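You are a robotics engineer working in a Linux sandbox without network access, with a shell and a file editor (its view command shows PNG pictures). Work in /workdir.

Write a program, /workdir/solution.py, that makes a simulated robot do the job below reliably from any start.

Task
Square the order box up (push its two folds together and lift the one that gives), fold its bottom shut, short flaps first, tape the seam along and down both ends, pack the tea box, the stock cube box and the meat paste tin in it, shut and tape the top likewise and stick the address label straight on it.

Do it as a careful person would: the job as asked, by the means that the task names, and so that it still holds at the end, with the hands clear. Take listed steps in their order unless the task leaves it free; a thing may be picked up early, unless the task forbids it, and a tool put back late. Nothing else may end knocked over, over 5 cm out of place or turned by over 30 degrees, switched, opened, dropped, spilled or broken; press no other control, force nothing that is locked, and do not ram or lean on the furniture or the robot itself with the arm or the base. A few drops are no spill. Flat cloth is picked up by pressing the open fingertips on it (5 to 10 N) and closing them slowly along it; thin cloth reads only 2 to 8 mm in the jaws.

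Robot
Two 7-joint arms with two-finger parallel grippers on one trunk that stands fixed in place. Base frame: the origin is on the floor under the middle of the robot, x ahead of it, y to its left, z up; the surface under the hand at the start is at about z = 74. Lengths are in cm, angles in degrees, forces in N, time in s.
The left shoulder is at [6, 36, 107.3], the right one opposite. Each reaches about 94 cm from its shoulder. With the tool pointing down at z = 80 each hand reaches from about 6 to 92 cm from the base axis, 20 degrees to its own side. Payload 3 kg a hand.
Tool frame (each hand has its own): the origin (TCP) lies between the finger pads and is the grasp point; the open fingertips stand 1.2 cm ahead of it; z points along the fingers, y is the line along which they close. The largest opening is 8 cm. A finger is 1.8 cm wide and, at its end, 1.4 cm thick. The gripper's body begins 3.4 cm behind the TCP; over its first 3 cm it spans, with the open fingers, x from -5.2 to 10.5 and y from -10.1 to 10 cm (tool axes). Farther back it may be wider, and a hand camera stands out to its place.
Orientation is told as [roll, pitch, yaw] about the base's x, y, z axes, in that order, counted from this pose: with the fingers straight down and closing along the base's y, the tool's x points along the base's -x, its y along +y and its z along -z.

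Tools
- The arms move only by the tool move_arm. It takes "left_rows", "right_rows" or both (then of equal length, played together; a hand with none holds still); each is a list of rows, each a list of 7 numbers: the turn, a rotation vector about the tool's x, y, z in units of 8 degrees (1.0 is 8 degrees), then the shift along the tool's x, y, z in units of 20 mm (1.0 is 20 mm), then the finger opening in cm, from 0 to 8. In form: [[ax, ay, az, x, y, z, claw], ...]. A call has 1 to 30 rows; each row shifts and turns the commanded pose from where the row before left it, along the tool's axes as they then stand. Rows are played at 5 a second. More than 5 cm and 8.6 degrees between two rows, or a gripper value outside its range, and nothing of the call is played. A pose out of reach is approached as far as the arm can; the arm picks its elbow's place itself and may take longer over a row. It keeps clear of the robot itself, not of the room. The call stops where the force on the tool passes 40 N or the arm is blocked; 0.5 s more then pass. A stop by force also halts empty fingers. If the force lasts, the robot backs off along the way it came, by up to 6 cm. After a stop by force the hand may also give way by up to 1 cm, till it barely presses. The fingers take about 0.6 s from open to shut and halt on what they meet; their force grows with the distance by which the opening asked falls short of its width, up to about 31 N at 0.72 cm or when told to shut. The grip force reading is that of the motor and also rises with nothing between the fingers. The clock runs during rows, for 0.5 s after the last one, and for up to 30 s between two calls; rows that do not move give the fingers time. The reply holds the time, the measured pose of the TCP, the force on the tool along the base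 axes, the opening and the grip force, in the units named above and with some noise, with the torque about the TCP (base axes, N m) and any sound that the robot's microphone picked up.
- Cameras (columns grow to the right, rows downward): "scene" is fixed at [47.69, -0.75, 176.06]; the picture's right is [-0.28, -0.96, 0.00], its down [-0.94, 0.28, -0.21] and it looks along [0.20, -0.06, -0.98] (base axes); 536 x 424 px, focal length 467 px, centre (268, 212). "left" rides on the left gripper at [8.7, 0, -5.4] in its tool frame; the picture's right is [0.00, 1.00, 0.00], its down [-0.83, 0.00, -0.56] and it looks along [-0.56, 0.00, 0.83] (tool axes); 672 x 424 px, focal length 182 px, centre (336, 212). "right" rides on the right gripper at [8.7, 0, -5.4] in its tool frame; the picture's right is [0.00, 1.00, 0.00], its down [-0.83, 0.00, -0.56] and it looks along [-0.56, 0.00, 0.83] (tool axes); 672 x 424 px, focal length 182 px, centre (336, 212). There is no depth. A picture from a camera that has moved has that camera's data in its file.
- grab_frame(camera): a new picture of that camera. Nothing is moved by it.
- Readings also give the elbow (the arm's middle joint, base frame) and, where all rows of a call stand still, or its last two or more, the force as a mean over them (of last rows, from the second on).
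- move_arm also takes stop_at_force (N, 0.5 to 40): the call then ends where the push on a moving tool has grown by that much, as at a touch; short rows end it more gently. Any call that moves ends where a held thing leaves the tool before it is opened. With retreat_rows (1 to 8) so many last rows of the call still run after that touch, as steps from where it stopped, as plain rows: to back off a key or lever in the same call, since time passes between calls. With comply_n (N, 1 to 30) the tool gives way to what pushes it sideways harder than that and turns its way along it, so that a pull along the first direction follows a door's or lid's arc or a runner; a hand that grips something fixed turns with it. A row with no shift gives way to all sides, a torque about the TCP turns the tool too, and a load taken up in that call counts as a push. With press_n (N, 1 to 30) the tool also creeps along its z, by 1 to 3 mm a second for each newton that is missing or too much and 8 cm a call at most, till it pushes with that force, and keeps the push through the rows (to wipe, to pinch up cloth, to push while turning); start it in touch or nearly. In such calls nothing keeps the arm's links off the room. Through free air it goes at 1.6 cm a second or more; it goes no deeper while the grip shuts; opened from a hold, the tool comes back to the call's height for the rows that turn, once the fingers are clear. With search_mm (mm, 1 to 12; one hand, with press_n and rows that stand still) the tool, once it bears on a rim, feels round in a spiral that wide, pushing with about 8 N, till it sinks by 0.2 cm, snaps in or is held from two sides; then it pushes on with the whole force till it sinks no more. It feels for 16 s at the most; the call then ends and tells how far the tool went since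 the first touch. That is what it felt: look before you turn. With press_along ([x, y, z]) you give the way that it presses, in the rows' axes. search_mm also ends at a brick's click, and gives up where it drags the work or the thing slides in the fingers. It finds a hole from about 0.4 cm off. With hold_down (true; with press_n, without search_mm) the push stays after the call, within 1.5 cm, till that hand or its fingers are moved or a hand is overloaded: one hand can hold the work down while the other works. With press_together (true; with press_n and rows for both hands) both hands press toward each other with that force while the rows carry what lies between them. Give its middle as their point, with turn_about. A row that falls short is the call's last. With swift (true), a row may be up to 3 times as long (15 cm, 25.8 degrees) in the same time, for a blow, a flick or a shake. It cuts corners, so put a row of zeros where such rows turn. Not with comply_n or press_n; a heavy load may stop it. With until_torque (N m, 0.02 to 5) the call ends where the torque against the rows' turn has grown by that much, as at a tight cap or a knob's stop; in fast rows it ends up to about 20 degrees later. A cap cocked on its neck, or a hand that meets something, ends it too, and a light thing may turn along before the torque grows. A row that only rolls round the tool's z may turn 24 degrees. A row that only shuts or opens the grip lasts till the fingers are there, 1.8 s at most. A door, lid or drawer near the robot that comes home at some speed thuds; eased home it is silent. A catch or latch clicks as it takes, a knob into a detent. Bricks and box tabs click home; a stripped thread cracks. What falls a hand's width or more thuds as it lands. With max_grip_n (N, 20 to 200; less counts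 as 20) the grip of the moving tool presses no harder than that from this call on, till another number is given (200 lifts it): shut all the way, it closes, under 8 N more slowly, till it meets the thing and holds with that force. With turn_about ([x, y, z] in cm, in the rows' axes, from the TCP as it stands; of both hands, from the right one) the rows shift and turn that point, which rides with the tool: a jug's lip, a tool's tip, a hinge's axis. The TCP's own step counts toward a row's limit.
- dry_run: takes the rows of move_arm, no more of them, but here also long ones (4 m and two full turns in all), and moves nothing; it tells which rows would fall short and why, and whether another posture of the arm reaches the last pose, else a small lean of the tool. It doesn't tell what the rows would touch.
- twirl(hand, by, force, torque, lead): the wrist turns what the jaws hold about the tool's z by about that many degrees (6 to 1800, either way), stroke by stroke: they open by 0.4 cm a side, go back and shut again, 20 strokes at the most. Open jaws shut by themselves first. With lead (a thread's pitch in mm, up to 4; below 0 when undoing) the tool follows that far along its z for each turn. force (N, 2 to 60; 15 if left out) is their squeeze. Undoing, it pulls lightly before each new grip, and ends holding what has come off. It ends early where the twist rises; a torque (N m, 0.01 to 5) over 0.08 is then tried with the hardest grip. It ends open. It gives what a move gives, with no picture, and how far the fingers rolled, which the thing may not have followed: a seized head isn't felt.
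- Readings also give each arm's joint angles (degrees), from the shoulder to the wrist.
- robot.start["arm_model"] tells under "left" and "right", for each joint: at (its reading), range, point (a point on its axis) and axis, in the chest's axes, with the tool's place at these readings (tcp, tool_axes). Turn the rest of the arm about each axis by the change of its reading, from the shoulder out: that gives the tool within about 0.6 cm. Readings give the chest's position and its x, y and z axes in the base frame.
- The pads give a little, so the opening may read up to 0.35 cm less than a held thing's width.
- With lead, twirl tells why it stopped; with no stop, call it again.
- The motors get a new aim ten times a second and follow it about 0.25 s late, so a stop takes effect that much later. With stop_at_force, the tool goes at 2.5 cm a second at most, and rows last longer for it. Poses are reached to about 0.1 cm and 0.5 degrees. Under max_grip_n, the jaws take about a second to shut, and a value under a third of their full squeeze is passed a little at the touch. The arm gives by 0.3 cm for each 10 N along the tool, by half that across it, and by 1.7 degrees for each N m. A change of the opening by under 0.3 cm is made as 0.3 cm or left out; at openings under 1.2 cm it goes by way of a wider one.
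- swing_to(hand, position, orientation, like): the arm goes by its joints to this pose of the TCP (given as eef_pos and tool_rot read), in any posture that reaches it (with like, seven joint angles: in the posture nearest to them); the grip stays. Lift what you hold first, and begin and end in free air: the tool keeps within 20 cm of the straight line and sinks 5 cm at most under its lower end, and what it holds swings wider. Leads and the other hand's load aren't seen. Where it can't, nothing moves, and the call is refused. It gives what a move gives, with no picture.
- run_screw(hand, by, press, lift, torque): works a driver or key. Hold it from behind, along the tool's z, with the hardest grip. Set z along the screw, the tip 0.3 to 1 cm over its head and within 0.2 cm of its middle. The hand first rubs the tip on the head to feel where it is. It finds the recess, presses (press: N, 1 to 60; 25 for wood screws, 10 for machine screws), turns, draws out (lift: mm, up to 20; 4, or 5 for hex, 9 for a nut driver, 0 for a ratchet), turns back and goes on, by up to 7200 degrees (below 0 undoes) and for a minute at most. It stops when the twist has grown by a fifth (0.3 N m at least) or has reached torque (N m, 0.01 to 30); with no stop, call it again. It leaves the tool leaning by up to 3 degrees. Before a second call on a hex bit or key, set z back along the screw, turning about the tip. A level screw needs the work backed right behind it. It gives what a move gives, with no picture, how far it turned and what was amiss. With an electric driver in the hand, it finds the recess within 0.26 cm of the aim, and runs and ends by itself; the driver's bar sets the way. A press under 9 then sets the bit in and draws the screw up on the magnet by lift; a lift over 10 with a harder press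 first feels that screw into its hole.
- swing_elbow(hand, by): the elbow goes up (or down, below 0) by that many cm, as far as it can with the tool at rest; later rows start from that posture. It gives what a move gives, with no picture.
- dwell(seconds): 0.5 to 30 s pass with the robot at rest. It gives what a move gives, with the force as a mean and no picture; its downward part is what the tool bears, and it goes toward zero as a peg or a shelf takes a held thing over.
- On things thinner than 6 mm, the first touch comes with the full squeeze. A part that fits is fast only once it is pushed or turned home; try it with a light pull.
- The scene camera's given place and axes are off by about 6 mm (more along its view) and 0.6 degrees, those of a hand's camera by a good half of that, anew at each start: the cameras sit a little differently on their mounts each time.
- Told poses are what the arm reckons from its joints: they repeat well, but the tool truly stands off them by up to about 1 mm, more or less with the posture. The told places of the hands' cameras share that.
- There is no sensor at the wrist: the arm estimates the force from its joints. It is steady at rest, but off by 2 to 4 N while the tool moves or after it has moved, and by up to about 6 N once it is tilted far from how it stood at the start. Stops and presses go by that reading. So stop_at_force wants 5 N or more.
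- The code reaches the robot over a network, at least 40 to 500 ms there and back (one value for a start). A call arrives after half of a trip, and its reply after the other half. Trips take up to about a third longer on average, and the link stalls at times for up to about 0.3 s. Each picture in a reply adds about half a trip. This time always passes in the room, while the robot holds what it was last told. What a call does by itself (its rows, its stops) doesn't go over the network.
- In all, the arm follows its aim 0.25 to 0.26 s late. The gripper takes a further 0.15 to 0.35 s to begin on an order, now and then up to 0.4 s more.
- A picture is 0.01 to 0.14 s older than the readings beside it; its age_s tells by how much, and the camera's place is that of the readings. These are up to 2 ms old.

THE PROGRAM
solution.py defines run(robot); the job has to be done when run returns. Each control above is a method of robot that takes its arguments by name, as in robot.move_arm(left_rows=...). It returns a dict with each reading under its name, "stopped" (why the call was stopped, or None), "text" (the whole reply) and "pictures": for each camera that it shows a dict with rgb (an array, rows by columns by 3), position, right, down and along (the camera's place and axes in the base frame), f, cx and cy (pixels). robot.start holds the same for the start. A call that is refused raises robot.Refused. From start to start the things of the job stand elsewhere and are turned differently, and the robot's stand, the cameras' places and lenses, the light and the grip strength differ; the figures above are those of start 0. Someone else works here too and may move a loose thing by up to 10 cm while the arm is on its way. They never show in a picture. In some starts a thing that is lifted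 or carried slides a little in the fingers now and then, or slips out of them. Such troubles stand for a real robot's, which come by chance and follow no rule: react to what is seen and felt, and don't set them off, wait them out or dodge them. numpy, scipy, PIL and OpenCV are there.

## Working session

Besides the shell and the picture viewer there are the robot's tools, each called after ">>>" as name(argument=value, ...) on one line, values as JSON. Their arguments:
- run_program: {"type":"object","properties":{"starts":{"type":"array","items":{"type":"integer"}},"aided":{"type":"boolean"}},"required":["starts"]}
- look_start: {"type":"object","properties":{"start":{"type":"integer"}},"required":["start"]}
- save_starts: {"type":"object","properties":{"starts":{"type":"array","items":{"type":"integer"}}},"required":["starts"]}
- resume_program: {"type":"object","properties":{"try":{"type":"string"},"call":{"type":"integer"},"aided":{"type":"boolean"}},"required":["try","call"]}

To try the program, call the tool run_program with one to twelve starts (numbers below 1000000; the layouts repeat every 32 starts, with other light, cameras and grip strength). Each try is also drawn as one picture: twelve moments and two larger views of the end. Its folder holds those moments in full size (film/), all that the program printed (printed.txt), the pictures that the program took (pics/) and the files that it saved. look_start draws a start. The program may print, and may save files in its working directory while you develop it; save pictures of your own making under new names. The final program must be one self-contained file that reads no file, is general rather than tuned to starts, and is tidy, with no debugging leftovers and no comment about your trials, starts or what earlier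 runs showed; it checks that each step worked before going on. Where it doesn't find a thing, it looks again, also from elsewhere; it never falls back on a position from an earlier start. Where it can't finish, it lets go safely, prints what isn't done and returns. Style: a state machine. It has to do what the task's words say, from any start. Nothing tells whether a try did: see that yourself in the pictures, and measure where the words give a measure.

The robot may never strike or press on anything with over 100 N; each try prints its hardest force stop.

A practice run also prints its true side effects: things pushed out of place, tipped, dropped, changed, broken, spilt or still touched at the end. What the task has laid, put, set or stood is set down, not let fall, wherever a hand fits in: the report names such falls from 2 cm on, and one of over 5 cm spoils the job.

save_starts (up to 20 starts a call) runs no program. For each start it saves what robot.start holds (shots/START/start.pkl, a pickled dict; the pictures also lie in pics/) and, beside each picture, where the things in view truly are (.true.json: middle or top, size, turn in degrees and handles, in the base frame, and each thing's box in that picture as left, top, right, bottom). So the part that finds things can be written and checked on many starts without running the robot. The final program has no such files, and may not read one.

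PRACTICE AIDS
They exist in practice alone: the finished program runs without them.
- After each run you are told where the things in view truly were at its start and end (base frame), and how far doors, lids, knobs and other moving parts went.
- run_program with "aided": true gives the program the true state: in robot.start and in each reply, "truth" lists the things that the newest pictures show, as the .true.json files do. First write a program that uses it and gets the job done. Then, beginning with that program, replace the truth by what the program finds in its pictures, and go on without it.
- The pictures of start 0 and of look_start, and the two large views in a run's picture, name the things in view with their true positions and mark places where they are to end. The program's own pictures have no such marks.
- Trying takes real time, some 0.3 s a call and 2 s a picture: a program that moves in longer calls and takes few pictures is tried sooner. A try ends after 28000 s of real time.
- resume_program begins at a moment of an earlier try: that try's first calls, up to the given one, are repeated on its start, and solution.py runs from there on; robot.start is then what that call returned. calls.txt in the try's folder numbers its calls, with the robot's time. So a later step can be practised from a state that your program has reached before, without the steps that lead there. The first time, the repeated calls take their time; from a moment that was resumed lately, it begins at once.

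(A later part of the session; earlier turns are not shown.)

```bash
cd /workdir; sed -n 801,1140p src/c_job.py
```

```text
            if 'snap' in arms.heard:
                break
        roll((wall - 5, -TAIL, 41), step=1)
        roll((wall - 5, 0, 41), (wall - 5, 0, 10, -24), step=2.5, turn=6)

    def return_gun(self):
        """Lay the gun in its place, for as long as it stays in the jaws."""
        arms, home = self.arms, self.gun_home

        def held():
            return arms.width('right') > 1

        way = [self.beside_box(), self.gun_grip(home, 18)]
        if held() and (arms.pose('right')[0] - self.box.centre) @ self.box.across > -15:
            self.rise(self.deck + 29, 'right')
            way[0] = shifted(way[0], self.deck * Z)
        if held() and not arms.go('right', *way, step=2.5, turn=6) and held():
            with suppress(arms.robot.Refused):
                arms.swing('right', way[-1])
        if held():
            arms.sync('right')
            arms.go('right', self.gun_grip(home, 1.5), step=1.5)
        if held():
            arms.go('right', self.gun_grip(home, -0.2), step=0.3, stop_at_force=7)
            self.things['tape gun'] = home
        arms.grip('right', 5)
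        self.rise(24, 'right')

    # ---- packing

    def packing_spot(self, bench=None):
        """In line with the right arm, the open box leaves room for its wrist between the flaps."""
        bench = bench or self.bench
        return replace(bench, yaw=bearing(bench.centre - SHOULDER['right']) - 10)

    def turn_upright(self):
        """Clamp the box by its long walls and turn it over, resting it on its end half way."""
        arms, box = self.arms, self.find_box('shut')
        first_hold, last_hold, off_centre = 13.2, 9.0, 3.0
        clamp = Clamp(box.moved(-off_centre), HALF_WIDTH, first_hold, rolls=(-35, -35), gap=2)
        arms.travel([clamp.but(height=28, gap=5).poses()], claw=4.5)
        check(arms.move([clamp.poses()], step=2), 'a hand met something beside the box')
        unloaded = arms.squeeze(box.across)
        clamp = self.tighten(clamp.but(gap=-0.4), unloaded)
        clamp = self.quarter_turn(clamp, unloaded, self.bench, HALF_LENGTH + off_centre)

        clamp = clamp.but(spot=self.bench.moved(self.deck - first_hold - last_hold), height=HALF_LENGTH + off_centre,
                          rolls=(-90, -90))
        arms.travel([clamp.but(turn=turn).poses() for turn in (75, 0)])
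        unloaded = arms.squeeze(box.across)
        clamp = self.tighten(clamp.but(turn=0, gap=-0.4), unloaded)
        self.leave(self.quarter_turn(clamp, unloaded, self.packing_spot().moved(off_centre), last_hold))
        self.box, self.upright = self.packing_spot(), True
        return 'pack'

    def pack(self):
        name = next(name for name in STOWAGE if name not in self.packed)
        self.slide_box(self.packing_spot(), 'open')
        if name not in self.handled or not self.lies_in_box(name):
            self.find_thing(name)
            if self.make_room(name):
                return 'pack'
            self.carry(name, *self.pick(name))
            check(self.lies_in_box(name), f'the {name} is not in the box')
        self.packed.add(name)
        del self.things[name]
        if len(self.packed) < len(STOWAGE):
            return 'pack'
        self.done.add('pack the goods')
        self.bench = self.choose_bench()
        return 'fold_short_flaps'

    def lies_in_box(self, name):
        box, hand = self.box, STOWAGE[name].hand
        for along, across in ((0, -3 * SIDE[hand]), (-4, -8 * SIDE[hand])):
            self.arms.travel([{hand: (box.point(along, across, 27), pointing_down(box.yaw - 90 * SIDE[hand]))}])
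            if see_in_box(*self.cameras.look(hand), name, box):
                return True
        return False

    def grips(self, name, spot, margin=0.4, ignored=(), box=None):
        """The ways to take one of the goods from that spot, the best first, as (swing, pose)."""
        stowage = STOWAGE[name]
        easy = bearing(spot.centre - SHOULDER[stowage.hand]) - 30 * SIDE[stowage.hand]
        ways = []
        for turn in range(0, 360, 20 if stowage.tilt else 180):
            swing = easy + wrap(spot.yaw + turn - easy)
            pose = (spot.point(up=stowage.grip_height) + stowage.overhang * heading(swing),
                    pointing_down(swing, stowage.tilt))
            if abs(swing - easy) < 125 and spare_reach(stowage.hand, pose) > margin + 0.5:
                outline = hand_outline(stowage.hand, pose, min(8, GOODS[name][1] + 2.4))
                room = self.room_by_box(outline, name, *ignored, box=box) - min(self.bumps[name] // 2, 2)
                if room > margin:
                    ways.append((abs(swing - easy) / 100 - min(room, 2), swing, pose))
        return [way[1:] for way in sorted(ways, key=lambda way: way[0])]

    def make_room(self, name):
        """If the hand cannot take the thing or stow it, move the box, or else the thing. Returns whether it did."""
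        def can_take(box, margin):
            return self.grips(name, self.things[name], margin, box=box)

        def can_stow(box, margin):
            return spare_reach(STOWAGE[name].hand, self.stowed(name, box)) > margin

        if can_take(self.box, 0.4) and can_stow(self.box, 2):
            return False
        boxes = [box for box in map(self.packing_spot, self.benches())
                 if box.distance(self.box) > 3 and can_stow(box, 4) and self.box_can_go(box)]
        boxes = [box for box in boxes if can_take(box, 1.2)] or ([] if can_stow(self.box, 2) else boxes)
        if boxes:
            self.bench = replace(min(boxes, key=self.box.distance), yaw=self.bench.yaw)
        elif can_take(self.box, 0.4):
            return False
        else:
            self.drag(name, self.choose_drag(name, partial(self.grips, name)))
        return True

    def choose_drag(self, name, can_take):
        """The shortest slide that lets the hand take the thing; if need be one that shoves goods."""
        spot = self.things[name]
        corners = np.vstack([footprint(spot.moved(*block[3:]), *block[:2]) for block in blocks_of(name, spot)])
        least, most = min(0, self.table_edge + 6 - corners[:, 0].mean()), max(0, 88 - corners[:, 0].max())
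        steps = range(-20, 21, 2)
        shifts = sorted(grid([dx for dx in steps if least <= dx <= most], steps, [0]), key=np.linalg.norm)
        for (shoved, margin), shift in product(product(((), GOODS), (1.5, 0.7)), shifts[1:]):
            if can_take(replace(spot, x=spot.x + shift[0], y=spot.y + shift[1]), margin, shoved):
                rooms = [self.room_by_box(corners + share * shift, name, *shoved) for share in np.linspace(0, 1, 6)]
                if min(rooms) > min(rooms[0], 1) - 0.1:
                    return shift
        raise Setback(f'there is no room to take the {name}')

    def touch(self, name, shift, box, margin=-0.5):
        """How to put the fingertips on top of a thing for that slide, as (hand, opening, pose), or None."""
        spot = self.things[name]
        (length, width, height, *middle), *other_blocks = blocks_of(name, spot)
        lead = 1.2 * unit(shift) + spot.along * (unit(shift) @ spot.along) * (length - width) / 2
        top = spot.point(*middle, height) + lead
        hand = 'left' if top[1] > box.y + 4 else 'right'
        ahead = bearing(top - SHOULDER[hand])

        def leaning(tip, toward, lean, swing):
            return placing(tip, top, rot(heading(toward + 90), -lean) @ pointing_down(toward + swing))

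        def room(opening, pose):
            return min(3, *(min(spare_reach(hand, at), self.room_by_box(hand_outline(hand, at, opening), name, box=box))
                            for at in (pose, shifted(pose, shift / 2), shifted(pose, shift))))

        ways = [(1, leaning((0.9, 0, 1.2), ahead, lean, -SIDE[hand] * turn))
                for lean, turn in product((10, 14), range(-90, 91, 15))]
        # Leaning farther, only the edge of a pad grips. The other finger then hangs beside the roll of tape.
        if other_blocks and max(room(*way) for way in ways) < margin:
            poses = [shifted(leaning((0, -4 * side, 1.2), ahead + turn, 30, 90 * side), -1.5 * heading(ahead + turn))
                     for side, turn in product((SIDE[hand], -SIDE[hand]), (0, -15, 15, -30, 30))]
            ways = [(8, pose) for pose in poses if clearance(hand_outline(hand, pose, 8), spot, other_blocks) > -0.5]
        best = max(ways, key=lambda way: room(*way), default=None)
        return (hand, *best) if best and room(*best) > margin else None

    def drag(self, name, shift):
        """Slide a thing with the fingertips on its top."""
        arms, spot, touch = self.arms, self.things[name], self.touch(name, shift, self.box)
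        check(touch, f'there is no room to slide the {name}')
        hand, opening, pose = touch
        self.park('left' if hand == 'right' else 'right')
        back = unit((SHOULDER[hand] - pose[0]) * (1, 1, 0))
        above = shifted(pose, (self.deck + 11) * Z + 3 * back)
        arms.travel([{hand: shifted(above, 5 * back)}, {hand: above}], claw=opening)
        arms.raise_elbow(hand)
        self.handled.add(name)
        self.slide(hand, pose, shift, 7 if name in GOODS else 14)
        self.things[name] = replace(spot, x=spot.x + shift[0], y=spot.y + shift[1])

    def holds(self, name):
        """By its width, or by its height if it has fallen on its side."""
        return any(abs(self.arms.width(STOWAGE[name].hand) - size + 0.1) < 0.4 for size in GOODS[name][1:])

    def pick(self, name):
        """Take hold of one of the goods. Returns how, as grips does."""
        arms, hand = self.arms, STOWAGE[name].hand
        ways = self.grips(name, self.things[name])
        check(ways, f'there is no room to take the {name}')
        swing, pose = ways[0]
        arms.travel([{hand: (pose[0] + 26 * Z - 6 * X, pointing_down(swing / 2))}, {hand: shifted(pose, 20 * Z)}])
        arms.raise_elbow(hand)
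        arms.travel([{hand: shifted(pose, 11 * Z)}])
        check(self.look_closely(hand, name), f'the {name} has been moved')
        ways = self.grips(name, self.things[name], margin=-0.3)
        check(ways, f'there is no room to take the {name}')
        swing, pose = min(ways, key=lambda way: np.linalg.norm(turn_between(pose[1], way[1][1])))
        arms.travel([{hand: shifted(pose, 4 * Z)}], claw=min(8, GOODS[name][1] + 2.4))
        if not arms.go(hand, pose, step=0.5, stop_at_force=8):
            self.bumps[name] += 1
            raise Setback(f'the hand met something on its way to the {name}')
        arms.grip(hand, 0, max_grip_n=20)
        self.handled.add(name)
        check(self.holds(name), f'the jaws missed the {name}')
        return swing, pose

    @staticmethod
    def stowed(name, box):
        """The pose that sets the thing on the floor of the box, on the lower edge of the side that it leans to."""
        stowage = STOWAGE[name]
        side, lean = SIDE[stowage.hand], rot(box.across, stowage.lean)
        edge = np.sign(stowage.lean) * GOODS[name][1] / 2 * box.along
        return (box.point(*stowage.place, 2 * BOARD + stowage.spare) + edge
                - lean @ (edge + stowage.overhang * side * box.across - stowage.grip_height * Z),
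                lean @ pointing_down(box.yaw - 90 * side, stowage.tilt))

    def carry(self, name, swing, start):
        """Take the thing over the box and stow it; failing that, put it back."""
        arms, box, stowage = self.arms, self.box, STOWAGE[name]
        hand, goal = stowage.hand, self.stowed(name, box)
        final_swing = box.yaw - 90 * SIDE[hand]
        entry = box.point(0.65 * (goal[0] - box.centre) @ box.along, (goal[0] - box.centre) @ box.across, 25), goal[1]
        midway = np.append((start[0] + entry[0])[:2] / 2, TABLE + 26)
        way = [shifted(start, 8 * Z), shifted(start, (TABLE + 25 - start[0][2]) * Z - 3 * X),
               (midway, pointing_down((swing + final_swing) / 2, stowage.tilt)), entry]
        arms.go(hand, way[0], step=2)
        check(self.holds(name), f'the {name} slipped from the jaws')
        try:
            arms.travel([{hand: pose} for pose in way[1:]], step=3)
            self.stow(name, entry, goal)
        except Setback:
            self.rise(25, hand)
            if self.holds(name):
                arms.go(hand, *way[-2::-1], step=3)
                arms.go(hand, start, step=0.5, stop_at_force=8)
            raise

    def stow(self, name, entry, goal):
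        arms, box, stowage = self.arms, self.box, STOWAGE[name]
        hand = stowage.hand
        check(self.holds(name), f'the {name} slipped from the jaws')
        outward = -np.sign(stowage.lean) * box.along if stowage.lean else box.across
        check(arms.go(hand, shifted(entry, -14 * Z), shifted(goal, 4 * Z), step=0.5, stop_at_force=8),
              f'the {name} met the box on its way in')
        # If it lands on a neighbour, it is tried a little farther out.
        for out in (0.4, 0.8):
            if arms.go(hand, shifted(goal, out * outward + 3 * Z), shifted(goal, out * outward + 1.2 * Z),
                       step=0.3, stop_at_force=6):
                arms.go(hand, shifted(goal, (out - 0.4) * outward), step=0.3, stop_at_force=6)
                break
        check(arms.reading['stopped'] or arms.pose(hand)[0][2] < goal[0][2] + 0.8,
              f'the {name} did not get to the floor of the box')
        arms.grip(hand, arms.width(hand) + 1 + max(stowage.lean, 0) / 12)
        arms.go(hand, shifted(goal, 4 * Z), shifted(entry, -14 * Z), entry, step=1.5)

    # ---- labelling

    def label_spot(self):
        return self.box.moved(0, 4.3)

    @staticmethod
    def at_label(spot, along, up, pitch, ahead):
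        """The jaws lie across the spot's line, and the point that far ahead of the TCP is at the place given."""
        fingers = spot.along * cosd(pitch) - Z * sind(pitch)
        return placing((0, 0, ahead), spot.point(along, 0, up), axes(fingers, spot.across))

    def see_label_in_feeder(self, views):
        return see_label(views, self.things['label feeder'].moved(-3), FEEDER_HEIGHT)

    def take_label(self):
        """Lift the end that stands out of the feeder with one finger, pinch it and peel the label off."""
        arms = self.arms
        self.find_box('shut')
        label = self.seek('label', self.see_label_in_feeder)
        arms.travel([{'left': self.at_label(label, -3.8, 13, 50, 9)}], claw=5)
        label = see_label(self.cameras.look('left'), label, FEEDER_HEIGHT)
        check(label, 'the label is not where it was')
        pose = partial(self.at_label, label)
        check(arms.go('left', pose(-3.8, 7.8, 50, 5), pose(-3.8, 7.8, 50, 1.2), step=0.5, stop_at_force=8),
              'the hand met something at the feeder')
        arms.go('left', pose(-3.1, 8.2, 50, 1.2), pose(-3.1, 9.3, 50, 1.2), step=0.3)
        arms.go('left', pose(-1.9, 7.65, 50, 3.3), step=0.2, claw=2.5)
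        arms.grip('left', 0, max_grip_n=200)
        check(arms.go('left', pose(-1.9, 11, 50, 3.3), step=0.4)
              and arms.go('left', pose(-6, self.deck + 11, 50, 3.3), step=1),
              'the label slipped from the jaws', back_to='smooth_label')
        return 'lay_label'

    def lay_label(self):
        """Lay it down far end first. A right fingertip holds that end while the left finger is drawn off the glue."""
        arms, deck, flap = self.arms, self.deck, self.label_spot()
        pose = partial(self.at_label, flap)

        def holding(across, up):
            return placing((-0.9, -4.7, 1.2), flap.point(4.6, across - 1.5, deck + up), axes(flap.across - Z, Z))

        arms.grip('left', 0, max_grip_n=200)
        arms.travel([{'right': holding(-14, 12)}], claw=8)
        arms.travel([{'left': pose(6.6, deck + 4, 45, 10.9)}], step=3)
        arms.go('left', pose(6.6, deck + 2, 45, 10.9), pose(6.6, deck + 0.8, 45, 10.9), pose(2.2, deck + 1.6, 50, 7.1),
                pose(-1.6, deck + 0.15, 60, 3.3), step=0.4)
        arms.go('right', holding(-5, 2), holding(0, 1.5), step=2)
        unloaded = arms.force('right')
        arms.go('right', holding(0, -0.1), step=0.4)
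        arms.bear_down('right', 10, unloaded)
        arms.grip('left', 2.5)
        arms.go('left', pose(-1.6, deck + 0.15, 60, 7.5), step=0.4)
        arms.go('left', pose(-1.6, deck + 2, 60, 16))
        arms.go('right', holding(0, 1.5), holding(-14, 12), step=2.5)
        return 'smooth_label'

    def find_label_on_box(self):
        """If it is neither there nor in the feeder, it still sticks to the finger."""
        self.find_box('shut')
        views = self.cameras.look(*SIDE)
        label = see_label(views, self.label_spot(), self.deck)
        if not label:
            raise Setback('the label is not on the box',
                          back_to='take_label' if self.see_label_in_feeder(views) else 'lay_label')
        return label

    def smooth_label(self):
        """Rub the label on from its middle outward, by spreading the fingertips on it."""
        arms, label = self.arms, self.find_label_on_box()
        for across in (0.9, -0.9, 2.7, -2.7):
            touch = placing((0, 0, 1.2), label.point(0, across, self.deck), pointing_down(label.yaw - 90))
            arms.travel([{'left': shifted(touch, 1.5 * Z)}])
            arms.grip('left', 0.3)
            unloaded = arms.force('left')
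            arms.go('left', shifted(touch, -0.3 * Z), step=0.4)
            arms.bear_down('left', 12, unloaded)
            arms.grip('left', 8)
            arms.go('left', shifted(touch, 1.5 * Z))
        if abs(self.find_label_on_box().yaw - self.box.yaw) < 10:
            self.done.add('stick the label on')
        return None


def run(robot):
    Job(robot).run()
```

>>> run_program(starts=[140,141,142,143,144,145,146,147,148,149,150,151], aided=true)

```text
start 140: the program ran to its end; ended at 859 s after 475 calls; force stops 0; side effects: none; picture: runs/103_start140/film.png
truly, at the start (base frame, cm): order box middle [55.8, -12.3, 74.2], turned -85.0 degrees; tea box middle [55.0, 9.8, 76.0], turned -171.0 degrees; order box inside top [51.3, -12.7, 82.8], turned -85.0 degrees; stock cube box middle [65.0, -46.3, 75.4], turned 30.0 degrees; meat paste tin middle [55.2, -46.4, 75.9], turned -17.0 degrees; address label middle [60.6, 22.6, 81.5], turned -80.0 degrees; order box right wall middle [57.5, -32.8, 74.5], turned to 2.0 degrees (shut 90.0, open 0.0); order box back wall middle [57.2, -29.2, 75.2], turned to 178.0 degrees (shut 90.0, open 0.0); order box right bottom flap middle [48.5, -33.5, 74.5], turned to -0.0 degrees (shut 90.0, open 0.0); order box back bottom flap middle [47.8, -30.0, 75.2], turned to 0.0 degrees (shut 90.0, open 0.0); order box right top flap middle [66.4, -32.0, 74.5], turned to -0.0 degrees (shut 90.0, open 0.0); order box back top flap middle [66.5, -28.5, 75.2], turned to 0.0 degrees (shut 90.0, open 0.0); order box left bottom flap middle [46.5, -9.5, 74.9], turned to 0.0 degrees (shut 90.0, open 0.0); label feeder middle [63.2, 23.1, 77.7], turned -80.0 degrees; order box left wall middle [55.5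, -8.8, 74.9], turned to 2.0 degrees (shut 90.0, open 0.0); order box front bottom flap middle [46.4, -13.1, 74.2], turned to 0.0 degrees (shut 90.0, open 0.0)
truly, at the end (base frame, cm): order box middle [61.2, -15.5, 79.2], turned 166.0 degrees; address label middle [65.4, -3.0, 84.5], turned -105.0 degrees; order box front top flap middle [62.2, -11.3, 84.3], turned to 90.1 degrees (shut 90.0, open 0.0); order box right top flap middle [55.6, -5.2, 83.9], turned to 89.9 degrees (shut 90.0, open 0.0); order box back top flap middle [64.3, -2.8, 84.3], turned to 90.2 degrees (shut 90.0, open 0.0); label feeder middle [63.2, 23.1, 77.7], turned -80.0 degrees; order box right wall middle [51.4, -4.1, 79.2], turned to 90.0 degrees (shut 90.0, open 0.0); order box back wall middle [65.3, 1.4, 79.2], turned to 90.0 degrees (shut 90.0, open 0.0); order box left top flap middle [70.9, -8.9, 83.9], turned to 89.9 degrees (shut 90.0, open 0.0)
truly, parts that move: order box right wall turns from 90 (shut) to 0 (open) degrees: 2 at the start, 2 to 132.8 on the way, 90 at the end; order box back wall turns from 90 (shut) to 0 (open) degrees: 178 at the start, 47.2 to 178 on the way, 90 at the end; order box right bottom flap turns from 90 (shut) to 0 (open) degrees: -0 at the start, -0 to 165.4 on the way, 89.7 at the end; order box back bottom flap turns from 90 (shut) to 0 (open) degrees: 0 at the start, 0 to 90.4 on the way, 90 at the end; order box right top flap turns from 90 (shut) to 0 (open) degrees: -0 at the start, -0 to 134.9 on the way, 89.9 at the end; order box back top flap turns from 90 (shut) to 0 (open) degrees: 0 at the start, 0 to 90.3 on the way, 90.2 at the end; order box left bottom flap turns from 90 (shut) to 0 (open) degrees: 0 at the start, 0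 to 155.6 on the way, 89.7 at the end; order box left wall turns from 90 (shut) to 0 (open) degrees: 2 at the start, 2 to 132.8 on the way, 90 at the end
The order is packed, taped and labelled.

start 141: the program ran to its end; ended at 1047 s after 508 calls; force stops 0; side effects: none; picture: runs/103_start141/film.png
truly, at the start (base frame, cm): order box middle [68.5, 9.5, 74.2], turned -90.0 degrees; tea box middle [55.4, 42.9, 76.0], turned -164.0 degrees; order box inside top [64.0, 9.5, 82.8], turned -90.0 degrees; stock cube box middle [80.5, -24.0, 75.4], turned -77.0 degrees; meat paste tin middle [59.5, -27.5, 75.9], turned -90.0 degrees; address label middle [74.5, 38.0, 81.5], turned -90.0 degrees; order box left bottom flap middle [59.5, 13.0, 74.9], turned to 0.0 degrees (shut 90.0, open 0.0); order box front bottom flap middle [59.1, 9.5, 74.2], turned to 0.0 degrees (shut 90.0, open 0.0); order box left wall middle [68.5, 13.0, 74.9], turned to 2.0 degrees (shut 90.0, open 0.0); order box back bottom flap middle [59.1, -7.5, 75.2], turned to 0.0 degrees (shut 90.0, open 0.0); order box back wall middle [68.5, -7.5, 75.2], turned to 178.0 degrees (shut 90.0, open 0.0); label feeder middle [77.1, 38.0, 77.7], turned -90.0 degrees; order box back top flap middle [77.9, -7.5, 75.2], turned to 0.0 degrees (shut 90.0, open 0.0); order box left top flap middle [77.5, 13.0, 74.9], turned to 0.0 degrees (shut 90.0, open 0.0); order box front top flap middle [77.9, 9.5, 74.2], turned to 0.0 degrees (shut 90.0, open 0.0); red tape gun middle [71.9, -40.1, 76.9], turned 10.0 degrees
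truly, at the end (base frame, cm): order box middle [59.9, -17.3, 79.2], turned 166.0 degrees; address label middle [63.8, -4.7, 84.5], turned -106.0 degrees; order box front top flap middle [61.0, -13.1, 84.3], turned to 90.1 degrees (shut 90.0, open 0.0); order box right top flap middle [54.4, -6.8, 83.9], turned to 90.0 degrees (shut 90.0, open 0.0); order box back top flap middle [62.9, -4.6, 84.3], turned to 90.2 degrees (shut 90.0, open 0.0); order box right wall middle [50.2, -5.8, 79.2], turned to 88.9 degrees (shut 90.0, open 0.0); order box back wall middle [64.0, -0.4, 79.2], turned to 91.1 degrees (shut 90.0, open 0.0); red tape gun middle [71.4, -40.3, 76.9], turned 9.0 degrees
truly, parts that move: order box left bottom flap turns from 90 (shut) to 0 (open) degrees: 0 at the start, 0 to 159.2 on the way, 89.7 at the end; order box front bottom flap turns from 90 (shut) to 0 (open) degrees: 0 at the start, 0 to 90.4 on the way, 90 at the end; order box left wall turns from 90 (shut) to 0 (open) degrees: 2 at the start, 2 to 131.4 on the way, 88.9 at the end; order box back bottom flap turns from 90 (shut) to 0 (open) degrees: 0 at the start, 0 to 90.5 on the way, 90 at the end; order box back wall turns from 90 (shut) to 0 (open) degrees: 178 at the start, 48.6 to 178 on the way, 91.1 at the end; order box back top flap turns from 90 (shut) to 0 (open) degrees: 0 at the start, 0 to 90.3 on the way, 90.2 at the end; order box left top flap turns from 90 (shut) to 0 (open) degrees: 0 at the start, 0 to 172 on the way, 99.7 at the end; order box front top flap turns from 90 (shut) to 0 (open) degrees: 0 at the start, -1.3 to 90.3 on the way, 90.1 at the end
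The order is packed, taped and labelled.

start 142: the program ran to its end; ended at 1080 s after 514 calls; force stops 0; side effects: none; picture: runs/103_start142/film.png
truly, at the start (base frame, cm): order box middle [66.2, 13.1, 74.2], turned -92.0 degrees; tea box middle [66.2, 33.4, 76.0], turned -123.0 degrees; order box inside top [61.7, 13.2, 82.8], turned -92.0 degrees; stock cube box middle [80.0, -21.9, 75.4], turned 24.0 degrees; meat paste tin middle [68.7, -22.9, 75.9], turned -109.0 degrees; address label middle [78.6, 35.0, 81.5], turned -98.0 degrees; order box back bottom flap middle [56.3, -3.7, 75.2], turned to 0.0 degrees (shut 90.0, open 0.0); order box back wall middle [65.7, -3.9, 75.2], turned to 178.0 degrees (shut 90.0, open 0.0); order box left bottom flap middle [57.3, 16.8, 74.9], turned to 0.0 degrees (shut 90.0, open 0.0); order box front bottom flap middle [56.8, 13.3, 74.2], turned to 0.0 degrees (shut 90.0, open 0.0); order box back top flap middle [75.1, -4.2, 75.2], turned to 0.0 degrees (shut 90.0, open 0.0); order box left wall middle [66.3, 16.6, 74.9], turned to 2.0 degrees (shut 90.0, open 0.0); order box left top flap middle [75.3, 16.3, 74.9], turned to 0.0 degrees (shut 90.0, open 0.0); red tape gun middle [70.0, -48.9, 76.9], turned 5.0 degrees; label feeder middle [81.1, 34.7, 77.7], turned -98.0 degrees
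truly, at the end (base frame, cm): order box middle [58.5, -15.6, 79.2], turned 171.0 degrees; address label middle [61.0, -2.9, 84.5], turned -100.0 degrees; order box back top flap middle [59.9, -2.6, 84.3], turned to 90.3 degrees (shut 90.0, open 0.0); order box front top flap middle [59.2, -11.3, 84.3], turned to 90.2 degrees (shut 90.0, open 0.0); order box right top flap middle [51.8, -5.6, 83.9], turned to 90.0 degrees (shut 90.0, open 0.0); order box back wall middle [60.6, 1.6, 79.2], turned to 92.2 degrees (shut 90.0, open 0.0); order box right wall middle [47.5, -5.1, 79.2], turned to 87.8 degrees (shut 90.0, open 0.0); order box left top flap middle [67.3, -8.3, 83.5], turned to 95.5 degrees (shut 90.0, open 0.0); order box back bottom flap middle [59.9, -2.6, 74.2], turned to 90.0 degrees (shut 90.0, open 0.0)
truly, parts that move: order box back bottom flap turns from 90 (shut) to 0 (open) degrees: 0 at the start, 0 to 90.4 on the way, 90 at the end; order box back wall turns from 90 (shut) to 0 (open) degrees: 178 at the start, 47.6 to 178 on the way, 92.2 at the end; order box left bottom flap turns from 90 (shut) to 0 (open) degrees: 0 at the start, 0 to 157.2 on the way, 89.7 at the end; order box front bottom flap turns from 90 (shut) to 0 (open) degrees: 0 at the start, 0 to 90.3 on the way, 90 at the end; order box back top flap turns from 90 (shut) to 0 (open) degrees: 0 at the start, -0.1 to 90.3 on the way, 90.3 at the end; order box left wall turns from 90 (shut) to 0 (open) degrees: 2 at the start, 2 to 132.4 on the way, 87.8 at the end; order box left top flap turns from 90 (shut) to 0 (open) degrees: 0 at the start, 0 to 163.1 on the way, 95.5 at the end; order box front top flap turns from 90 (shut) to 0 (open) degrees: 0 at the start, -1.1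 to 90.4 on the way, 90.2 at the end
pack: the jaws missed the stock cube box
The order is packed, taped and labelled.

start 143: the program ran to its end; ended at 423 s after 286 calls; force stops 0; side effects: none; picture: runs/103_start143/film.png
truly, at the start (base frame, cm): order box middle [73.5, 4.5, 74.2], turned -90.0 degrees; tea box middle [89.2, 20.9, 76.0], turned -167.0 degrees; order box inside top [69.0, 4.5, 82.8], turned -90.0 degrees; stock cube box middle [84.7, -28.7, 75.4], turned -149.0 degrees; meat paste tin middle [73.6, -31.4, 75.9], turned -178.0 degrees; address label middle [79.5, 33.0, 81.5], turned -90.0 degrees; order box right bottom flap middle [64.5, -16.0, 74.5], turned to -0.0 degrees (shut 90.0, open 0.0); order box back bottom flap middle [64.1, -12.5, 75.2], turned to 0.0 degrees (shut 90.0, open 0.0); label feeder middle [82.1, 33.0, 77.7], turned -90.0 degrees; order box right wall middle [73.5, -16.1, 74.5], turned to 2.0 degrees (shut 90.0, open 0.0); order box left bottom flap middle [64.5, 8.0, 74.9], turned to 0.0 degrees (shut 90.0, open 0.0); order box back wall middle [73.5, -12.5, 75.2], turned to 178.0 degrees (shut 90.0, open 0.0); order box left wall middle [73.5, 8.0, 74.9], turned to 2.0 degrees (shut 90.0, open 0.0); order box front bottom flap middle [64.1, 4.5, 74.2], turned to 0.0 degrees (shut 90.0, open 0.0); red tape gun middle [76.9, -45.1, 76.9], turned 10.0 degrees; order box right top flap middle [82.5, -16.0, 74.5], turned to -0.0 degrees (shut 90.0, open 0.0)
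truly, at the end (base frame, cm): order box middle [65.2, -16.1, 79.2], turned -165.0 degrees; tea box middle [89.2, 20.9, 76.0], turned -167.0 degrees; stock cube box middle [84.7, -28.7, 75.4], turned -149.0 degrees; meat paste tin middle [73.6, -31.4, 75.9], turned -178.0 degrees; address label middle [79.5, 33.0, 81.5], turned -90.0 degrees; order box back top flap middle [60.1, 0.4, 88.6], turned to 0.6 degrees (shut 90.0, open 0.0); order box right top flap middle [51.0, -11.1, 88.2], turned to 1.1 degrees (shut 90.0, open 0.0); order box front top flap middle [65.2, -16.1, 88.6], turned to 0.3 degrees (shut 90.0, open 0.0); order box back wall middle [60.0, 0.4, 79.2], turned to 92.2 degrees (shut 90.0, open 0.0); order box right wall middle [50.9, -11.1, 79.2], turned to 87.8 degrees (shut 90.0, open 0.0); order box left top flap middle [74.3, -4.7, 88.2], turned to 0.4 degrees (shut 90.0, open 0.0); order box right bottom flap middle [55.0, -9.8, 74.7], turned to 91.5 degrees (shut 90.0, open 0.0); order box back bottom flap middle [61.2, -3.7, 74.2], turned to 90.3 degrees (shut 90.0, open 0.0)
truly, parts that move: order box right bottom flap turns from 90 (shut) to 0 (open) degrees: -0 at the start, -0 to 166.7 on the way, 91.5 at the end; order box back bottom flap turns from 90 (shut) to 0 (open) degrees: 0 at the start, -1.5 to 90.4 on the way, 90.3 at the end; order box right wall turns from 90 (shut) to 0 (open) degrees: 2 at the start, 2 to 132.7 on the way, 87.8 at the end; order box left bottom flap turns from 90 (shut) to 0 (open) degrees: 0 at the start, 0 to 152.4 on the way, 90 at the end; order box back wall turns from 90 (shut) to 0 (open) degrees: 178 at the start, 47.3 to 178 on the way, 92.2 at the end; order box left wall turns from 90 (shut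) to 0 (open) degrees: 2 at the start, 2 to 132.7 on the way, 87.8 at the end; order box front bottom flap turns from 90 (shut) to 0 (open) degrees: 0 at the start, -1.5 to 90.3 on the way, 90.2 at the end; order box right top flap turns from 90 (shut) to 0 (open) degrees: -0 at the start, -0.1 to 1.1 on the way, 1.1 at the end
pack: there is no room to slide the stock cube box
pack: there is no room to slide the stock cube box
pack: there is no room to slide the stock cube box
pack: there is no room to slide the stock cube box
pack: there is no room to slide the stock cube box
pack: there is no room to slide the stock cube box
pack: there is no room to slide the stock cube box
pack: there is no room to slide the stock cube box
pack: there is no room to slide the stock cube box
pack: there is no room to slide the stock cube box
Not done: pack the goods, fold the top shut, tape the top, stick the label on

start 144: the program ran to its end; ended at 948 s after 471 calls; force stops 0; side effects: none; picture: runs/103_start144/film.png
truly, at the start (base frame, cm): order box middle [70.5, -13.4, 74.2], turned -75.0 degrees; tea box middle [56.9, 13.1, 76.0], turned 18.0 degrees; order box inside top [66.2, -14.6, 82.8], turned -75.0 degrees; stock cube box middle [50.0, -26.9, 75.4], turned -180.0 degrees; meat paste tin middle [51.2, -36.1, 75.9], turned -25.0 degrees; address label middle [80.0, 16.4, 81.5], turned -90.0 degrees; order box back bottom flap middle [65.8, -32.3, 75.2], turned to 0.0 degrees (shut 90.0, open 0.0); order box right bottom flap middle [67.0, -35.6, 74.5], turned to -0.0 degrees (shut 90.0, open 0.0); order box back wall middle [74.8, -29.9, 75.2], turned to 178.0 degrees (shut 90.0, open 0.0); label feeder middle [82.6, 16.4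, 77.7], turned -90.0 degrees; order box right wall middle [75.7, -33.3, 74.5], turned to 2.0 degrees (shut 90.0, open 0.0); order box front bottom flap middle [61.4, -15.8, 74.2], turned to 0.0 degrees (shut 90.0, open 0.0); order box left bottom flap middle [60.9, -12.3, 74.9], turned to 0.0 degrees (shut 90.0, open 0.0); order box left wall middle [69.6, -10.0, 74.9], turned to 2.0 degrees (shut 90.0, open 0.0); red tape gun middle [71.7, -57.3, 76.9], turned -2.0 degrees; order box back top flap middle [83.9, -27.5, 75.2], turned to 0.0 degrees (shut 90.0, open 0.0)
truly, at the end (base frame, cm): order box middle [59.1, -17.6, 79.2], turned 172.0 degrees; address label middle [61.3, -4.5, 84.5], turned -99.0 degrees; order box back top flap middle [60.3, -4.6, 84.3], turned to 90.3 degrees (shut 90.0, open 0.0); order box front top flap middle [59.7, -13.3, 84.3], turned to 90.2 degrees (shut 90.0, open 0.0); order box right top flap middle [52.2, -7.7, 83.9], turned to 90.5 degrees (shut 90.0, open 0.0); order box back wall middle [60.9, -0.3, 79.2], turned to 92.3 degrees (shut 90.0, open 0.0); order box right wall middle [47.9, -7.2, 79.2], turned to 87.7 degrees (shut 90.0, open 0.0); order box left top flap middle [67.8, -10.2, 83.6], turned to 94.0 degrees (shut 90.0, open 0.0); order box front bottom flap middle [59.7, -13.3, 74.2], turned to 90.0 degrees (shut 90.0, open 0.0)
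truly, parts that move: order box back bottom flap turns from 90 (shut) to 0 (open) degrees: 0 at the start, -0.3 to 90.4 on the way, 90 at the end; order box right bottom flap turns from 90 (shut) to 0 (open) degrees: -0 at the start, -0 to 162.4 on the way, 89.7 at the end; order box back wall turns from 90 (shut) to 0 (open) degrees: 178 at the start, 48.3 to 178 on the way, 92.3 at the end; order box right wall turns from 90 (shut) to 0 (open) degrees: 2 at the start, 2 to 131.7 on the way, 87.7 at the end; order box front bottom flap turns from 90 (shut) to 0 (open) degrees: 0 at the start, -0.2 to 90.4 on the way, 90 at the end; order box left bottom flap turns from 90 (shut) to 0 (open) degrees: 0 at the start, 0 to 157.5 on the way, 89.7 at the end; order box left wall turns from 90 (shut) to 0 (open) degrees: 2 at the start, 2 to 131.7 on the way, 87.7 at the end; order box back top flap turns from 90 (shut) to 0 (open) degrees: 0 at the start, 0 to 90.3 on the way, 90.3 at the end
The order is packed, taped and labelled.

start 145: the program ran to its end; ended at 912 s after 468 calls; force stops 0; side effects: none; picture: runs/103_start145/film.png
truly, at the start (base frame, cm): order box middle [61.9, -13.7, 74.2], turned -94.0 degrees; tea box middle [59.7, 13.9, 76.0], turned -125.0 degrees; order box inside top [57.4, -13.4, 82.8], turned -94.0 degrees; stock cube box middle [63.9, -46.6, 75.4], turned 10.0 degrees; meat paste tin middle [81.0, -43.0, 75.9], turned 9.0 degrees; address label middle [78.4, 15.5, 81.5], turned -109.0 degrees; order box back bottom flap middle [51.4, -30.0, 75.2], turned to 0.0 degrees (shut 90.0, open 0.0); order box right bottom flap middle [51.6, -33.5, 74.5], turned to -0.0 degrees (shut 90.0, open 0.0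); order box back wall middle [60.8, -30.6, 75.2], turned to 178.0 degrees (shut 90.0, open 0.0); order box right wall middle [60.5, -34.1, 74.5], turned to 2.0 degrees (shut 90.0, open 0.0); order box front bottom flap middle [52.5, -13.0, 74.2], turned to 0.0 degrees (shut 90.0, open 0.0); label feeder middle [80.9, 14.6, 77.7], turned -109.0 degrees; order box left bottom flap middle [53.2, -9.6, 74.9], turned to 0.0 degrees (shut 90.0, open 0.0); order box right top flap middle [69.5, -34.7, 74.5], turned to -0.0 degrees (shut 90.0, open 0.0); order box back top flap middle [70.1, -31.2, 75.2], turned to 0.0 degrees (shut 90.0, open 0.0); order box left wall middle [62.1, -10.2, 74.9], turned to 2.0 degrees (shut 90.0, open 0.0)
truly, at the end (base frame, cm): order box middle [60.9, -18.4, 79.2], turned 168.0 degrees; address label middle [64.0, -6.0, 84.5], turned -103.0 degrees; order box right top flap middle [54.8, -8.1, 83.9], turned to 90.7 degrees (shut 90.0, open 0.0); order box front top flap middle [61.9, -14.2, 84.3], turned to 90.1 degrees (shut 90.0, open 0.0); order box back top flap middle [63.1, -5.6, 84.3], turned to 90.3 degrees (shut 90.0, open 0.0); order box right wall middle [50.6, -7.3, 79.2], turned to 87.8 degrees (shut 90.0, open 0.0); order box back wall middle [64.0, -1.4, 79.2], turned to 92.2 degrees (shut 90.0, open 0.0); order box left top flap middle [70.1, -11.7, 83.7], turned to 93.1 degrees (shut 90.0, open 0.0)
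truly, parts that move: order box back bottom flap turns from 90 (shut) to 0 (open) degrees: 0 at the start, -0.6 to 90.4 on the way, 90 at the end; order box right bottom flap turns from 90 (shut) to 0 (open) degrees: -0 at the start, -0 to 164.1 on the way, 89.7 at the end; order box back wall turns from 90 (shut) to 0 (open) degrees: 178 at the start, 47.6 to 178 on the way, 92.2 at the end; order box right wall turns from 90 (shut) to 0 (open) degrees: 2 at the start, 2 to 132.4 on the way, 87.8 at the end; order box front bottom flap turns from 90 (shut) to 0 (open) degrees: 0 at the start, -0.6 to 90.3 on the way, 90 at the end; order box left bottom flap turns from 90 (shut) to 0 (open) degrees: 0 at the start, 0 to 156.9 on the way, 89.7 at the end; order box right top flap turns from 90 (shut) to 0 (open) degrees: -0 at the start, -0 to 156.6 on the way, 90.7 at the end; order box back top flap turns from 90 (shut) to 0 (open) degrees: 0 at the start, 0 to 90.3 on the way, 90.3 at the end
square: the fingers met something on their way to the folds
The order is packed, taped and labelled.

start 146: the program ran to its end; ended at 874 s after 444 calls; force stops 0; side effects: none; picture: runs/103_start146/film.png
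truly, at the start (base frame, cm): order box middle [67.3, -2.3, 74.2], turned -85.0 degrees; tea box middle [66.0, 17.2, 76.0], turned 7.0 degrees; order box inside top [62.8, -2.7, 82.8], turned -85.0 degrees; stock cube box middle [79.9, -35.3, 75.4], turned -53.0 degrees; meat paste tin middle [66.6, -34.3, 75.9], turned 91.0 degrees; address label middle [88.0, 28.7, 81.5], turned -122.0 degrees; order box left wall middle [67.0, 1.2, 74.9], turned to 2.0 degrees (shut 90.0, open 0.0); order box left bottom flap middle [58.0, 0.4, 74.9], turned to 0.0 degrees (shut 90.0, open 0.0); order box back bottom flap middle [59.5, -20.1, 75.2], turned to 0.0 degrees (shut 90.0, open 0.0); order box right bottom flap middle [60.2, -23.5, 74.5], turned to -0.0 degrees (shut 90.0, open 0.0); order box left top flap middle [75.9, 2.0, 74.9], turned to 0.0 degrees (shut 90.0, open 0.0); label feeder middle [90.2, 27.4, 77.7], turned -122.0 degrees; order box front bottom flap middle [57.9, -3.1, 74.2], turned to 0.0 degrees (shut 90.0, open 0.0); order box back wall middle [68.8, -19.2, 75.2], turned to 178.0 degrees (shut 90.0, open 0.0); order box front top flap middle [76.6, -1.5, 74.2], turned to 0.0 degrees (shut 90.0, open 0.0); order box right top flap middle [78.1, -21.9, 74.5], turned to -0.0 degrees (shut 90.0, open 0.0)
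truly, at the end (base frame, cm): order box middle [61.5, -17.0, 79.2], turned 167.0 degrees; address label middle [64.8, -4.0, 84.5], turned -104.0 degrees; order box front top flap middle [62.4, -12.8, 84.3], turned to 90.2 degrees (shut 90.0, open 0.0); order box right top flap middle [55.5, -6.6, 83.8], turned to 91.2 degrees (shut 90.0, open 0.0); order box back top flap middle [63.8, -4.1, 84.3], turned to 90.3 degrees (shut 90.0, open 0.0); order box right wall middle [51.2, -5.8, 79.2], turned to 88.0 degrees (shut 90.0, open 0.0); order box back wall middle [64.7, 0.1, 79.2], turned to 92.0 degrees (shut 90.0, open 0.0)
truly, parts that move: order box left wall turns from 90 (shut) to 0 (open) degrees: 2 at the start, 2 to 132.1 on the way, 88 at the end; order box left bottom flap turns from 90 (shut) to 0 (open) degrees: 0 at the start, 0 to 148.6 on the way, 89.7 at the end; order box back bottom flap turns from 90 (shut) to 0 (open) degrees: 0 at the start, -1.5 to 90.4 on the way, 90 at the end; order box right bottom flap turns from 90 (shut) to 0 (open) degrees: -0 at the start, -0 to 168.6 on the way, 89.7 at the end; order box left top flap turns from 90 (shut) to 0 (open) degrees: 0 at the start, -1.8 to 161.6 on the way, 93.8 at the end; order box front bottom flap turns from 90 (shut) to 0 (open) degrees: 0 at the start, -1.5 to 90.3 on the way, 90 at the end; order box back wall turns from 90 (shut) to 0 (open) degrees: 178 at the start, 47.9 to 178 on the way, 92 at the end; order box front top flap turns from 90 (shut) to 0 (open) degrees: 0 at the start, -1.6 to 90.4 on the way, 90.2 at the end
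The order is packed, taped and labelled.

start 147: the program ran to its end; ended at 824 s after 468 calls; force stops 0; side effects: none; picture: runs/103_start147/film.png
truly, at the start (base frame, cm): order box middle [73.5, -0.5, 74.2], turned -90.0 degrees; tea box middle [65.8, 32.0, 76.0], turned -16.0 degrees; order box inside top [69.0, -0.5, 82.8], turned -90.0 degrees; stock cube box middle [78.8, -35.5, 75.4], turned 12.0 degrees; meat paste tin middle [66.6, -35.4, 75.9], turned -43.0 degrees; address label middle [79.5, 28.0, 81.5], turned -90.0 degrees; order box back bottom flap middle [64.1, -17.5, 75.2], turned to 0.0 degrees (shut 90.0, open 0.0); order box right bottom flap middle [64.5, -21.0, 74.5], turned to -0.0 degrees (shut 90.0, open 0.0); order box left bottom flap middle [64.5, 3.0, 74.9], turned to 0.0 degrees (shut 90.0, open 0.0); order box back wall middle [73.5, -17.5, 75.2], turned to 178.0 degrees (shut 90.0, open 0.0); order box front bottom flap middle [64.1, -0.5, 74.2], turned to 0.0 degrees (shut 90.0, open 0.0); label feeder middle [82.1, 28.0, 77.7], turned -90.0 degrees; order box left wall middle [73.5, 3.0, 74.9], turned to 2.0 degrees (shut 90.0, open 0.0); order box left top flap middle [82.5, 3.0, 74.9], turned to 0.0 degrees (shut 90.0, open 0.0)
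truly, at the end (base frame, cm): order box middle [61.4, -16.2, 79.2], turned 168.0 degrees; address label middle [64.4, -3.2, 84.5], turned -102.0 degrees; order box front top flap middle [62.3, -11.9, 84.3], turned to 90.2 degrees (shut 90.0, open 0.0); order box right top flap middle [55.2, -5.8, 83.9], turned to 90.7 degrees (shut 90.0, open 0.0); order box back top flap middle [63.4, -3.3, 84.3], turned to 90.3 degrees (shut 90.0, open 0.0); order box right wall middle [50.9, -5.1, 79.2], turned to 87.7 degrees (shut 90.0, open 0.0); order box back wall middle [64.3, 1.0, 79.2], turned to 92.3 degrees (shut 90.0, open 0.0)
truly, parts that move: order box back bottom flap turns from 90 (shut) to 0 (open) degrees: 0 at the start, 0 to 90.4 on the way, 90 at the end; order box right bottom flap turns from 90 (shut) to 0 (open) degrees: -0 at the start, -0 to 162.9 on the way, 89.9 at the end; order box left bottom flap turns from 90 (shut) to 0 (open) degrees: 0 at the start, 0 to 158.3 on the way, 89.7 at the end; order box back wall turns from 90 (shut) to 0 (open) degrees: 178 at the start, 47.5 to 178 on the way, 92.3 at the end; order box front bottom flap turns from 90 (shut) to 0 (open) degrees: 0 at the start, 0 to 90.4 on the way, 90 at the end; order box left wall turns from 90 (shut) to 0 (open) degrees: 2 at the start, 2 to 132.5 on the way, 87.7 at the end; order box left top flap turns from 90 (shut) to 0 (open) degrees: 0 at the start, 0 to 162.4 on the way, 93.3 at the end; order box back top flap turns from 90 (shut) to 0 (open) degrees: 0 at the start, 0 to 90.3 on the way, 90.3 at the end
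The order is packed, taped and labelled.

start 148: the program ran to its end; ended at 897 s after 446 calls; force stops 0; side effects: none; picture: runs/103_start148/film.png
truly, at the start (base frame, cm): order box middle [66.1, -11.3, 74.2], turned -80.0 degrees; tea box middle [58.2, 12.9, 76.0], turned 69.0 degrees; order box inside top [61.7, -12.1, 82.8], turned -80.0 degrees; stock cube box middle [57.3, -46.6, 75.4], turned -10.0 degrees; meat paste tin middle [49.5, -31.1, 75.9], turned 5.0 degrees; address label middle [77.5, 19.0, 81.5], turned -105.0 degrees; order box back bottom flap middle [59.7, -29.6, 75.2], turned to 0.0 degrees (shut 90.0, open 0.0); order box right bottom flap middle [60.7, -33.0, 74.5], turned to -0.0 degrees (shut 90.0, open 0.0); label feeder middle [80.1, 18.3, 77.7], turned -105.0 degrees; order box back wall middle [69.0, -28.1, 75.2], turned to 178.0 degrees (shut 90.0, open 0.0); order box front bottom flap middle [56.8, -12.9, 74.2], turned to 0.0 degrees (shut 90.0, open 0.0); order box left bottom flap middle [56.6, -9.4, 74.9], turned to 0.0 degrees (shut 90.0, open 0.0); order box left wall middle [65.5, -7.9, 74.9], turned to 2.0 degrees (shut 90.0, open 0.0); order box left top flap middle [74.4, -6.3, 74.9], turned to 0.0 degrees (shut 90.0, open 0.0); order box back top flap middle [78.2, -26.5, 75.2], turned to 0.0 degrees (shut 90.0, open 0.0); order box front top flap middle [75.3, -9.7, 74.2], turned to 0.0 degrees (shut 90.0, open 0.0)
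truly, at the end (base frame, cm): order box middle [61.4, -17.2, 79.2], turned 166.0 degrees; address label middle [65.4, -4.7, 84.5], turned -105.0 degrees; order box front top flap middle [62.5, -13.0, 84.3], turned to 90.1 degrees (shut 90.0, open 0.0); order box right top flap middle [55.6, -6.6, 83.6], turned to 94.1 degrees (shut 90.0, open 0.0); order box back top flap middle [64.0, -4.4, 84.3], turned to 90.3 degrees (shut 90.0, open 0.0); order box right wall middle [51.4, -5.7, 79.2], turned to 87.8 degrees (shut 90.0, open 0.0); order box back wall middle [65.1, -0.2, 79.2], turned to 92.2 degrees (shut 90.0, open 0.0)
truly, parts that move: order box back bottom flap turns from 90 (shut) to 0 (open) degrees: 0 at the start, -0.9 to 90.5 on the way, 90 at the end; order box right bottom flap turns from 90 (shut) to 0 (open) degrees: -0 at the start, -0 to 164 on the way, 89.7 at the end; order box back wall turns from 90 (shut) to 0 (open) degrees: 178 at the start, 47.6 to 178 on the way, 92.2 at the end; order box front bottom flap turns from 90 (shut) to 0 (open) degrees: 0 at the start, -0.9 to 90.4 on the way, 90 at the end; order box left bottom flap turns from 90 (shut) to 0 (open) degrees: 0 at the start, 0 to 156.4 on the way, 89.7 at the end; order box left wall turns from 90 (shut) to 0 (open) degrees: 2 at the start, 2 to 132.4 on the way, 87.8 at the end; order box left top flap turns from 90 (shut) to 0 (open) degrees: 0 at the start, 0 to 159.9 on the way, 93.2 at the end; order box back top flap turns from 90 (shut) to 0 (open) degrees: 0 at the start, 0 to 90.4 on the way, 90.3 at the end
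The order is packed, taped and labelled.

start 149: the program ran to its end; ended at 936 s after 472 calls; force stops 0; side effects: none; picture: runs/103_start149/film.png
truly, at the start (base frame, cm): tea box middle [59.8, 36.5, 76.0], turned -26.0 degrees; order box inside top [64.0, 4.5, 82.8], turned -90.0 degrees; stock cube box middle [64.4, -29.2, 75.4], turned 14.0 degrees; meat paste tin middle [53.5, -30.8, 75.9], turned 51.0 degrees; address label middle [74.5, 33.0, 81.5], turned -90.0 degrees; order box right bottom flap middle [59.5, -16.0, 74.5], turned to -0.0 degrees (shut 90.0, open 0.0); order box back bottom flap middle [59.1, -12.5, 75.2], turned to 0.0 degrees (shut 90.0, open 0.0); order box left bottom flap middle [59.5, 8.0, 74.9], turned to 0.0 degrees (shut 90.0, open 0.0); order box right wall middle [68.5, -16.0, 74.5], turned to 2.0 degrees (shut 90.0, open 0.0); order box back wall middle [68.5, -12.5, 75.2], turned to 178.0 degrees (shut 90.0, open 0.0); order box front bottom flap middle [59.1, 4.5, 74.2], turned to 0.0 degrees (shut 90.0, open 0.0); order box left wall middle [68.5, 8.0, 74.9], turned to 2.0 degrees (shut 90.0, open 0.0); order box right top flap middle [77.5, -16.0, 74.5], turned to -0.0 degrees (shut 90.0, open 0.0); order box back top flap middle [77.9, -12.5, 75.2], turned to 0.0 degrees (shut 90.0, open 0.0); label feeder middle [77.1, 33.0, 77.7], turned -90.0 degrees; red tape gun middle [71.9, -45.1, 76.9], turned 10.0 degrees
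truly, at the end (base frame, cm): order box middle [60.1, -16.3, 79.2], turned 168.0 degrees; address label middle [63.0, -3.9, 84.5], turned -103.0 degrees; order box front top flap middle [61.0, -12.1, 84.3], turned to 90.2 degrees (shut 90.0, open 0.0); order box right top flap middle [53.9, -6.0, 83.8], turned to 91.8 degrees (shut 90.0, open 0.0); order box back top flap middle [62.2, -3.5, 84.3], turned to 90.3 degrees (shut 90.0, open 0.0); order box right wall middle [49.7, -5.2, 79.2], turned to 87.8 degrees (shut 90.0, open 0.0); order box back wall middle [63.1, 0.8, 79.2], turned to 92.2 degrees (shut 90.0, open 0.0); order box left top flap middle [69.3, -9.6, 83.6], turned to 94.3 degrees (shut 90.0, open 0.0)
truly, parts that move: order box right bottom flap turns from 90 (shut) to 0 (open) degrees: -0 at the start, -0 to 162.5 on the way, 89.7 at the end; order box back bottom flap turns from 90 (shut) to 0 (open) degrees: 0 at the start, -1.5 to 90.4 on the way, 90 at the end; order box left bottom flap turns from 90 (shut) to 0 (open) degrees: 0 at the start, 0 to 156.7 on the way, 89.7 at the end; order box right wall turns from 90 (shut) to 0 (open) degrees: 2 at the start, 2 to 133.1 on the way, 87.8 at the end; order box back wall turns from 90 (shut) to 0 (open) degrees: 178 at the start, 46.9 to 178 on the way, 92.2 at the end; order box front bottom flap turns from 90 (shut) to 0 (open) degrees: 0 at the start, -1.5 to 90.3 on the way, 90 at the end; order box left wall turns from 90 (shut) to 0 (open) degrees: 2 at the start, 2 to 133.1 on the way, 87.8 at the end; order box right top flap turns from 90 (shut) to 0 (open) degrees: -0 at the start, -0 to 158.3 on the way, 91.8 at the end
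The order is packed, taped and labelled.

start 150: the program ran to its end; ended at 891 s after 499 calls; force stops 0; side effects: none; picture: runs/103_start150/film.png
truly, at the start (base frame, cm): order box middle [64.9, -0.5, 74.2], turned -84.0 degrees; tea box middle [77.6, 18.7, 76.0], turned -174.0 degrees; order box inside top [60.5, -1.0, 82.8], turned -84.0 degrees; stock cube box middle [62.9, -37.6, 75.4], turned 0.0 degrees; meat paste tin middle [79.0, -36.0, 75.9], turned 77.0 degrees; address label middle [66.9, 31.7, 81.5], turned -61.0 degrees; label feeder middle [69.2, 32.9, 77.7], turned -61.0 degrees; order box back wall middle [66.8, -17.3, 75.2], turned to 178.0 degrees (shut 90.0, open 0.0); order box left wall middle [64.5, 3.0, 74.9], turned to 2.0 degrees (shut 90.0, open 0.0); order box back bottom flap middle [57.4, -18.4, 75.2], turned to 0.0 degrees (shut 90.0, open 0.0); order box left top flap middle [73.4, 4.0, 74.9], turned to 0.0 degrees (shut 90.0, open 0.0); order box left bottom flap middle [55.6, 2.0, 74.9], turned to 0.0 degrees (shut 90.0, open 0.0); order box back top flap middle [76.1, -16.3, 75.2], turned to 0.0 degrees (shut 90.0, open 0.0); order box front top flap middle [74.2, 0.6, 74.2], turned to 0.0 degrees (shut 90.0, open 0.0); order box front bottom flap middle [55.6, -1.5, 74.2], turned to 0.0 degrees (shut 90.0, open 0.0); order box leaflet middle [93.8, -9.7, 87.3], turned -91.0 degrees
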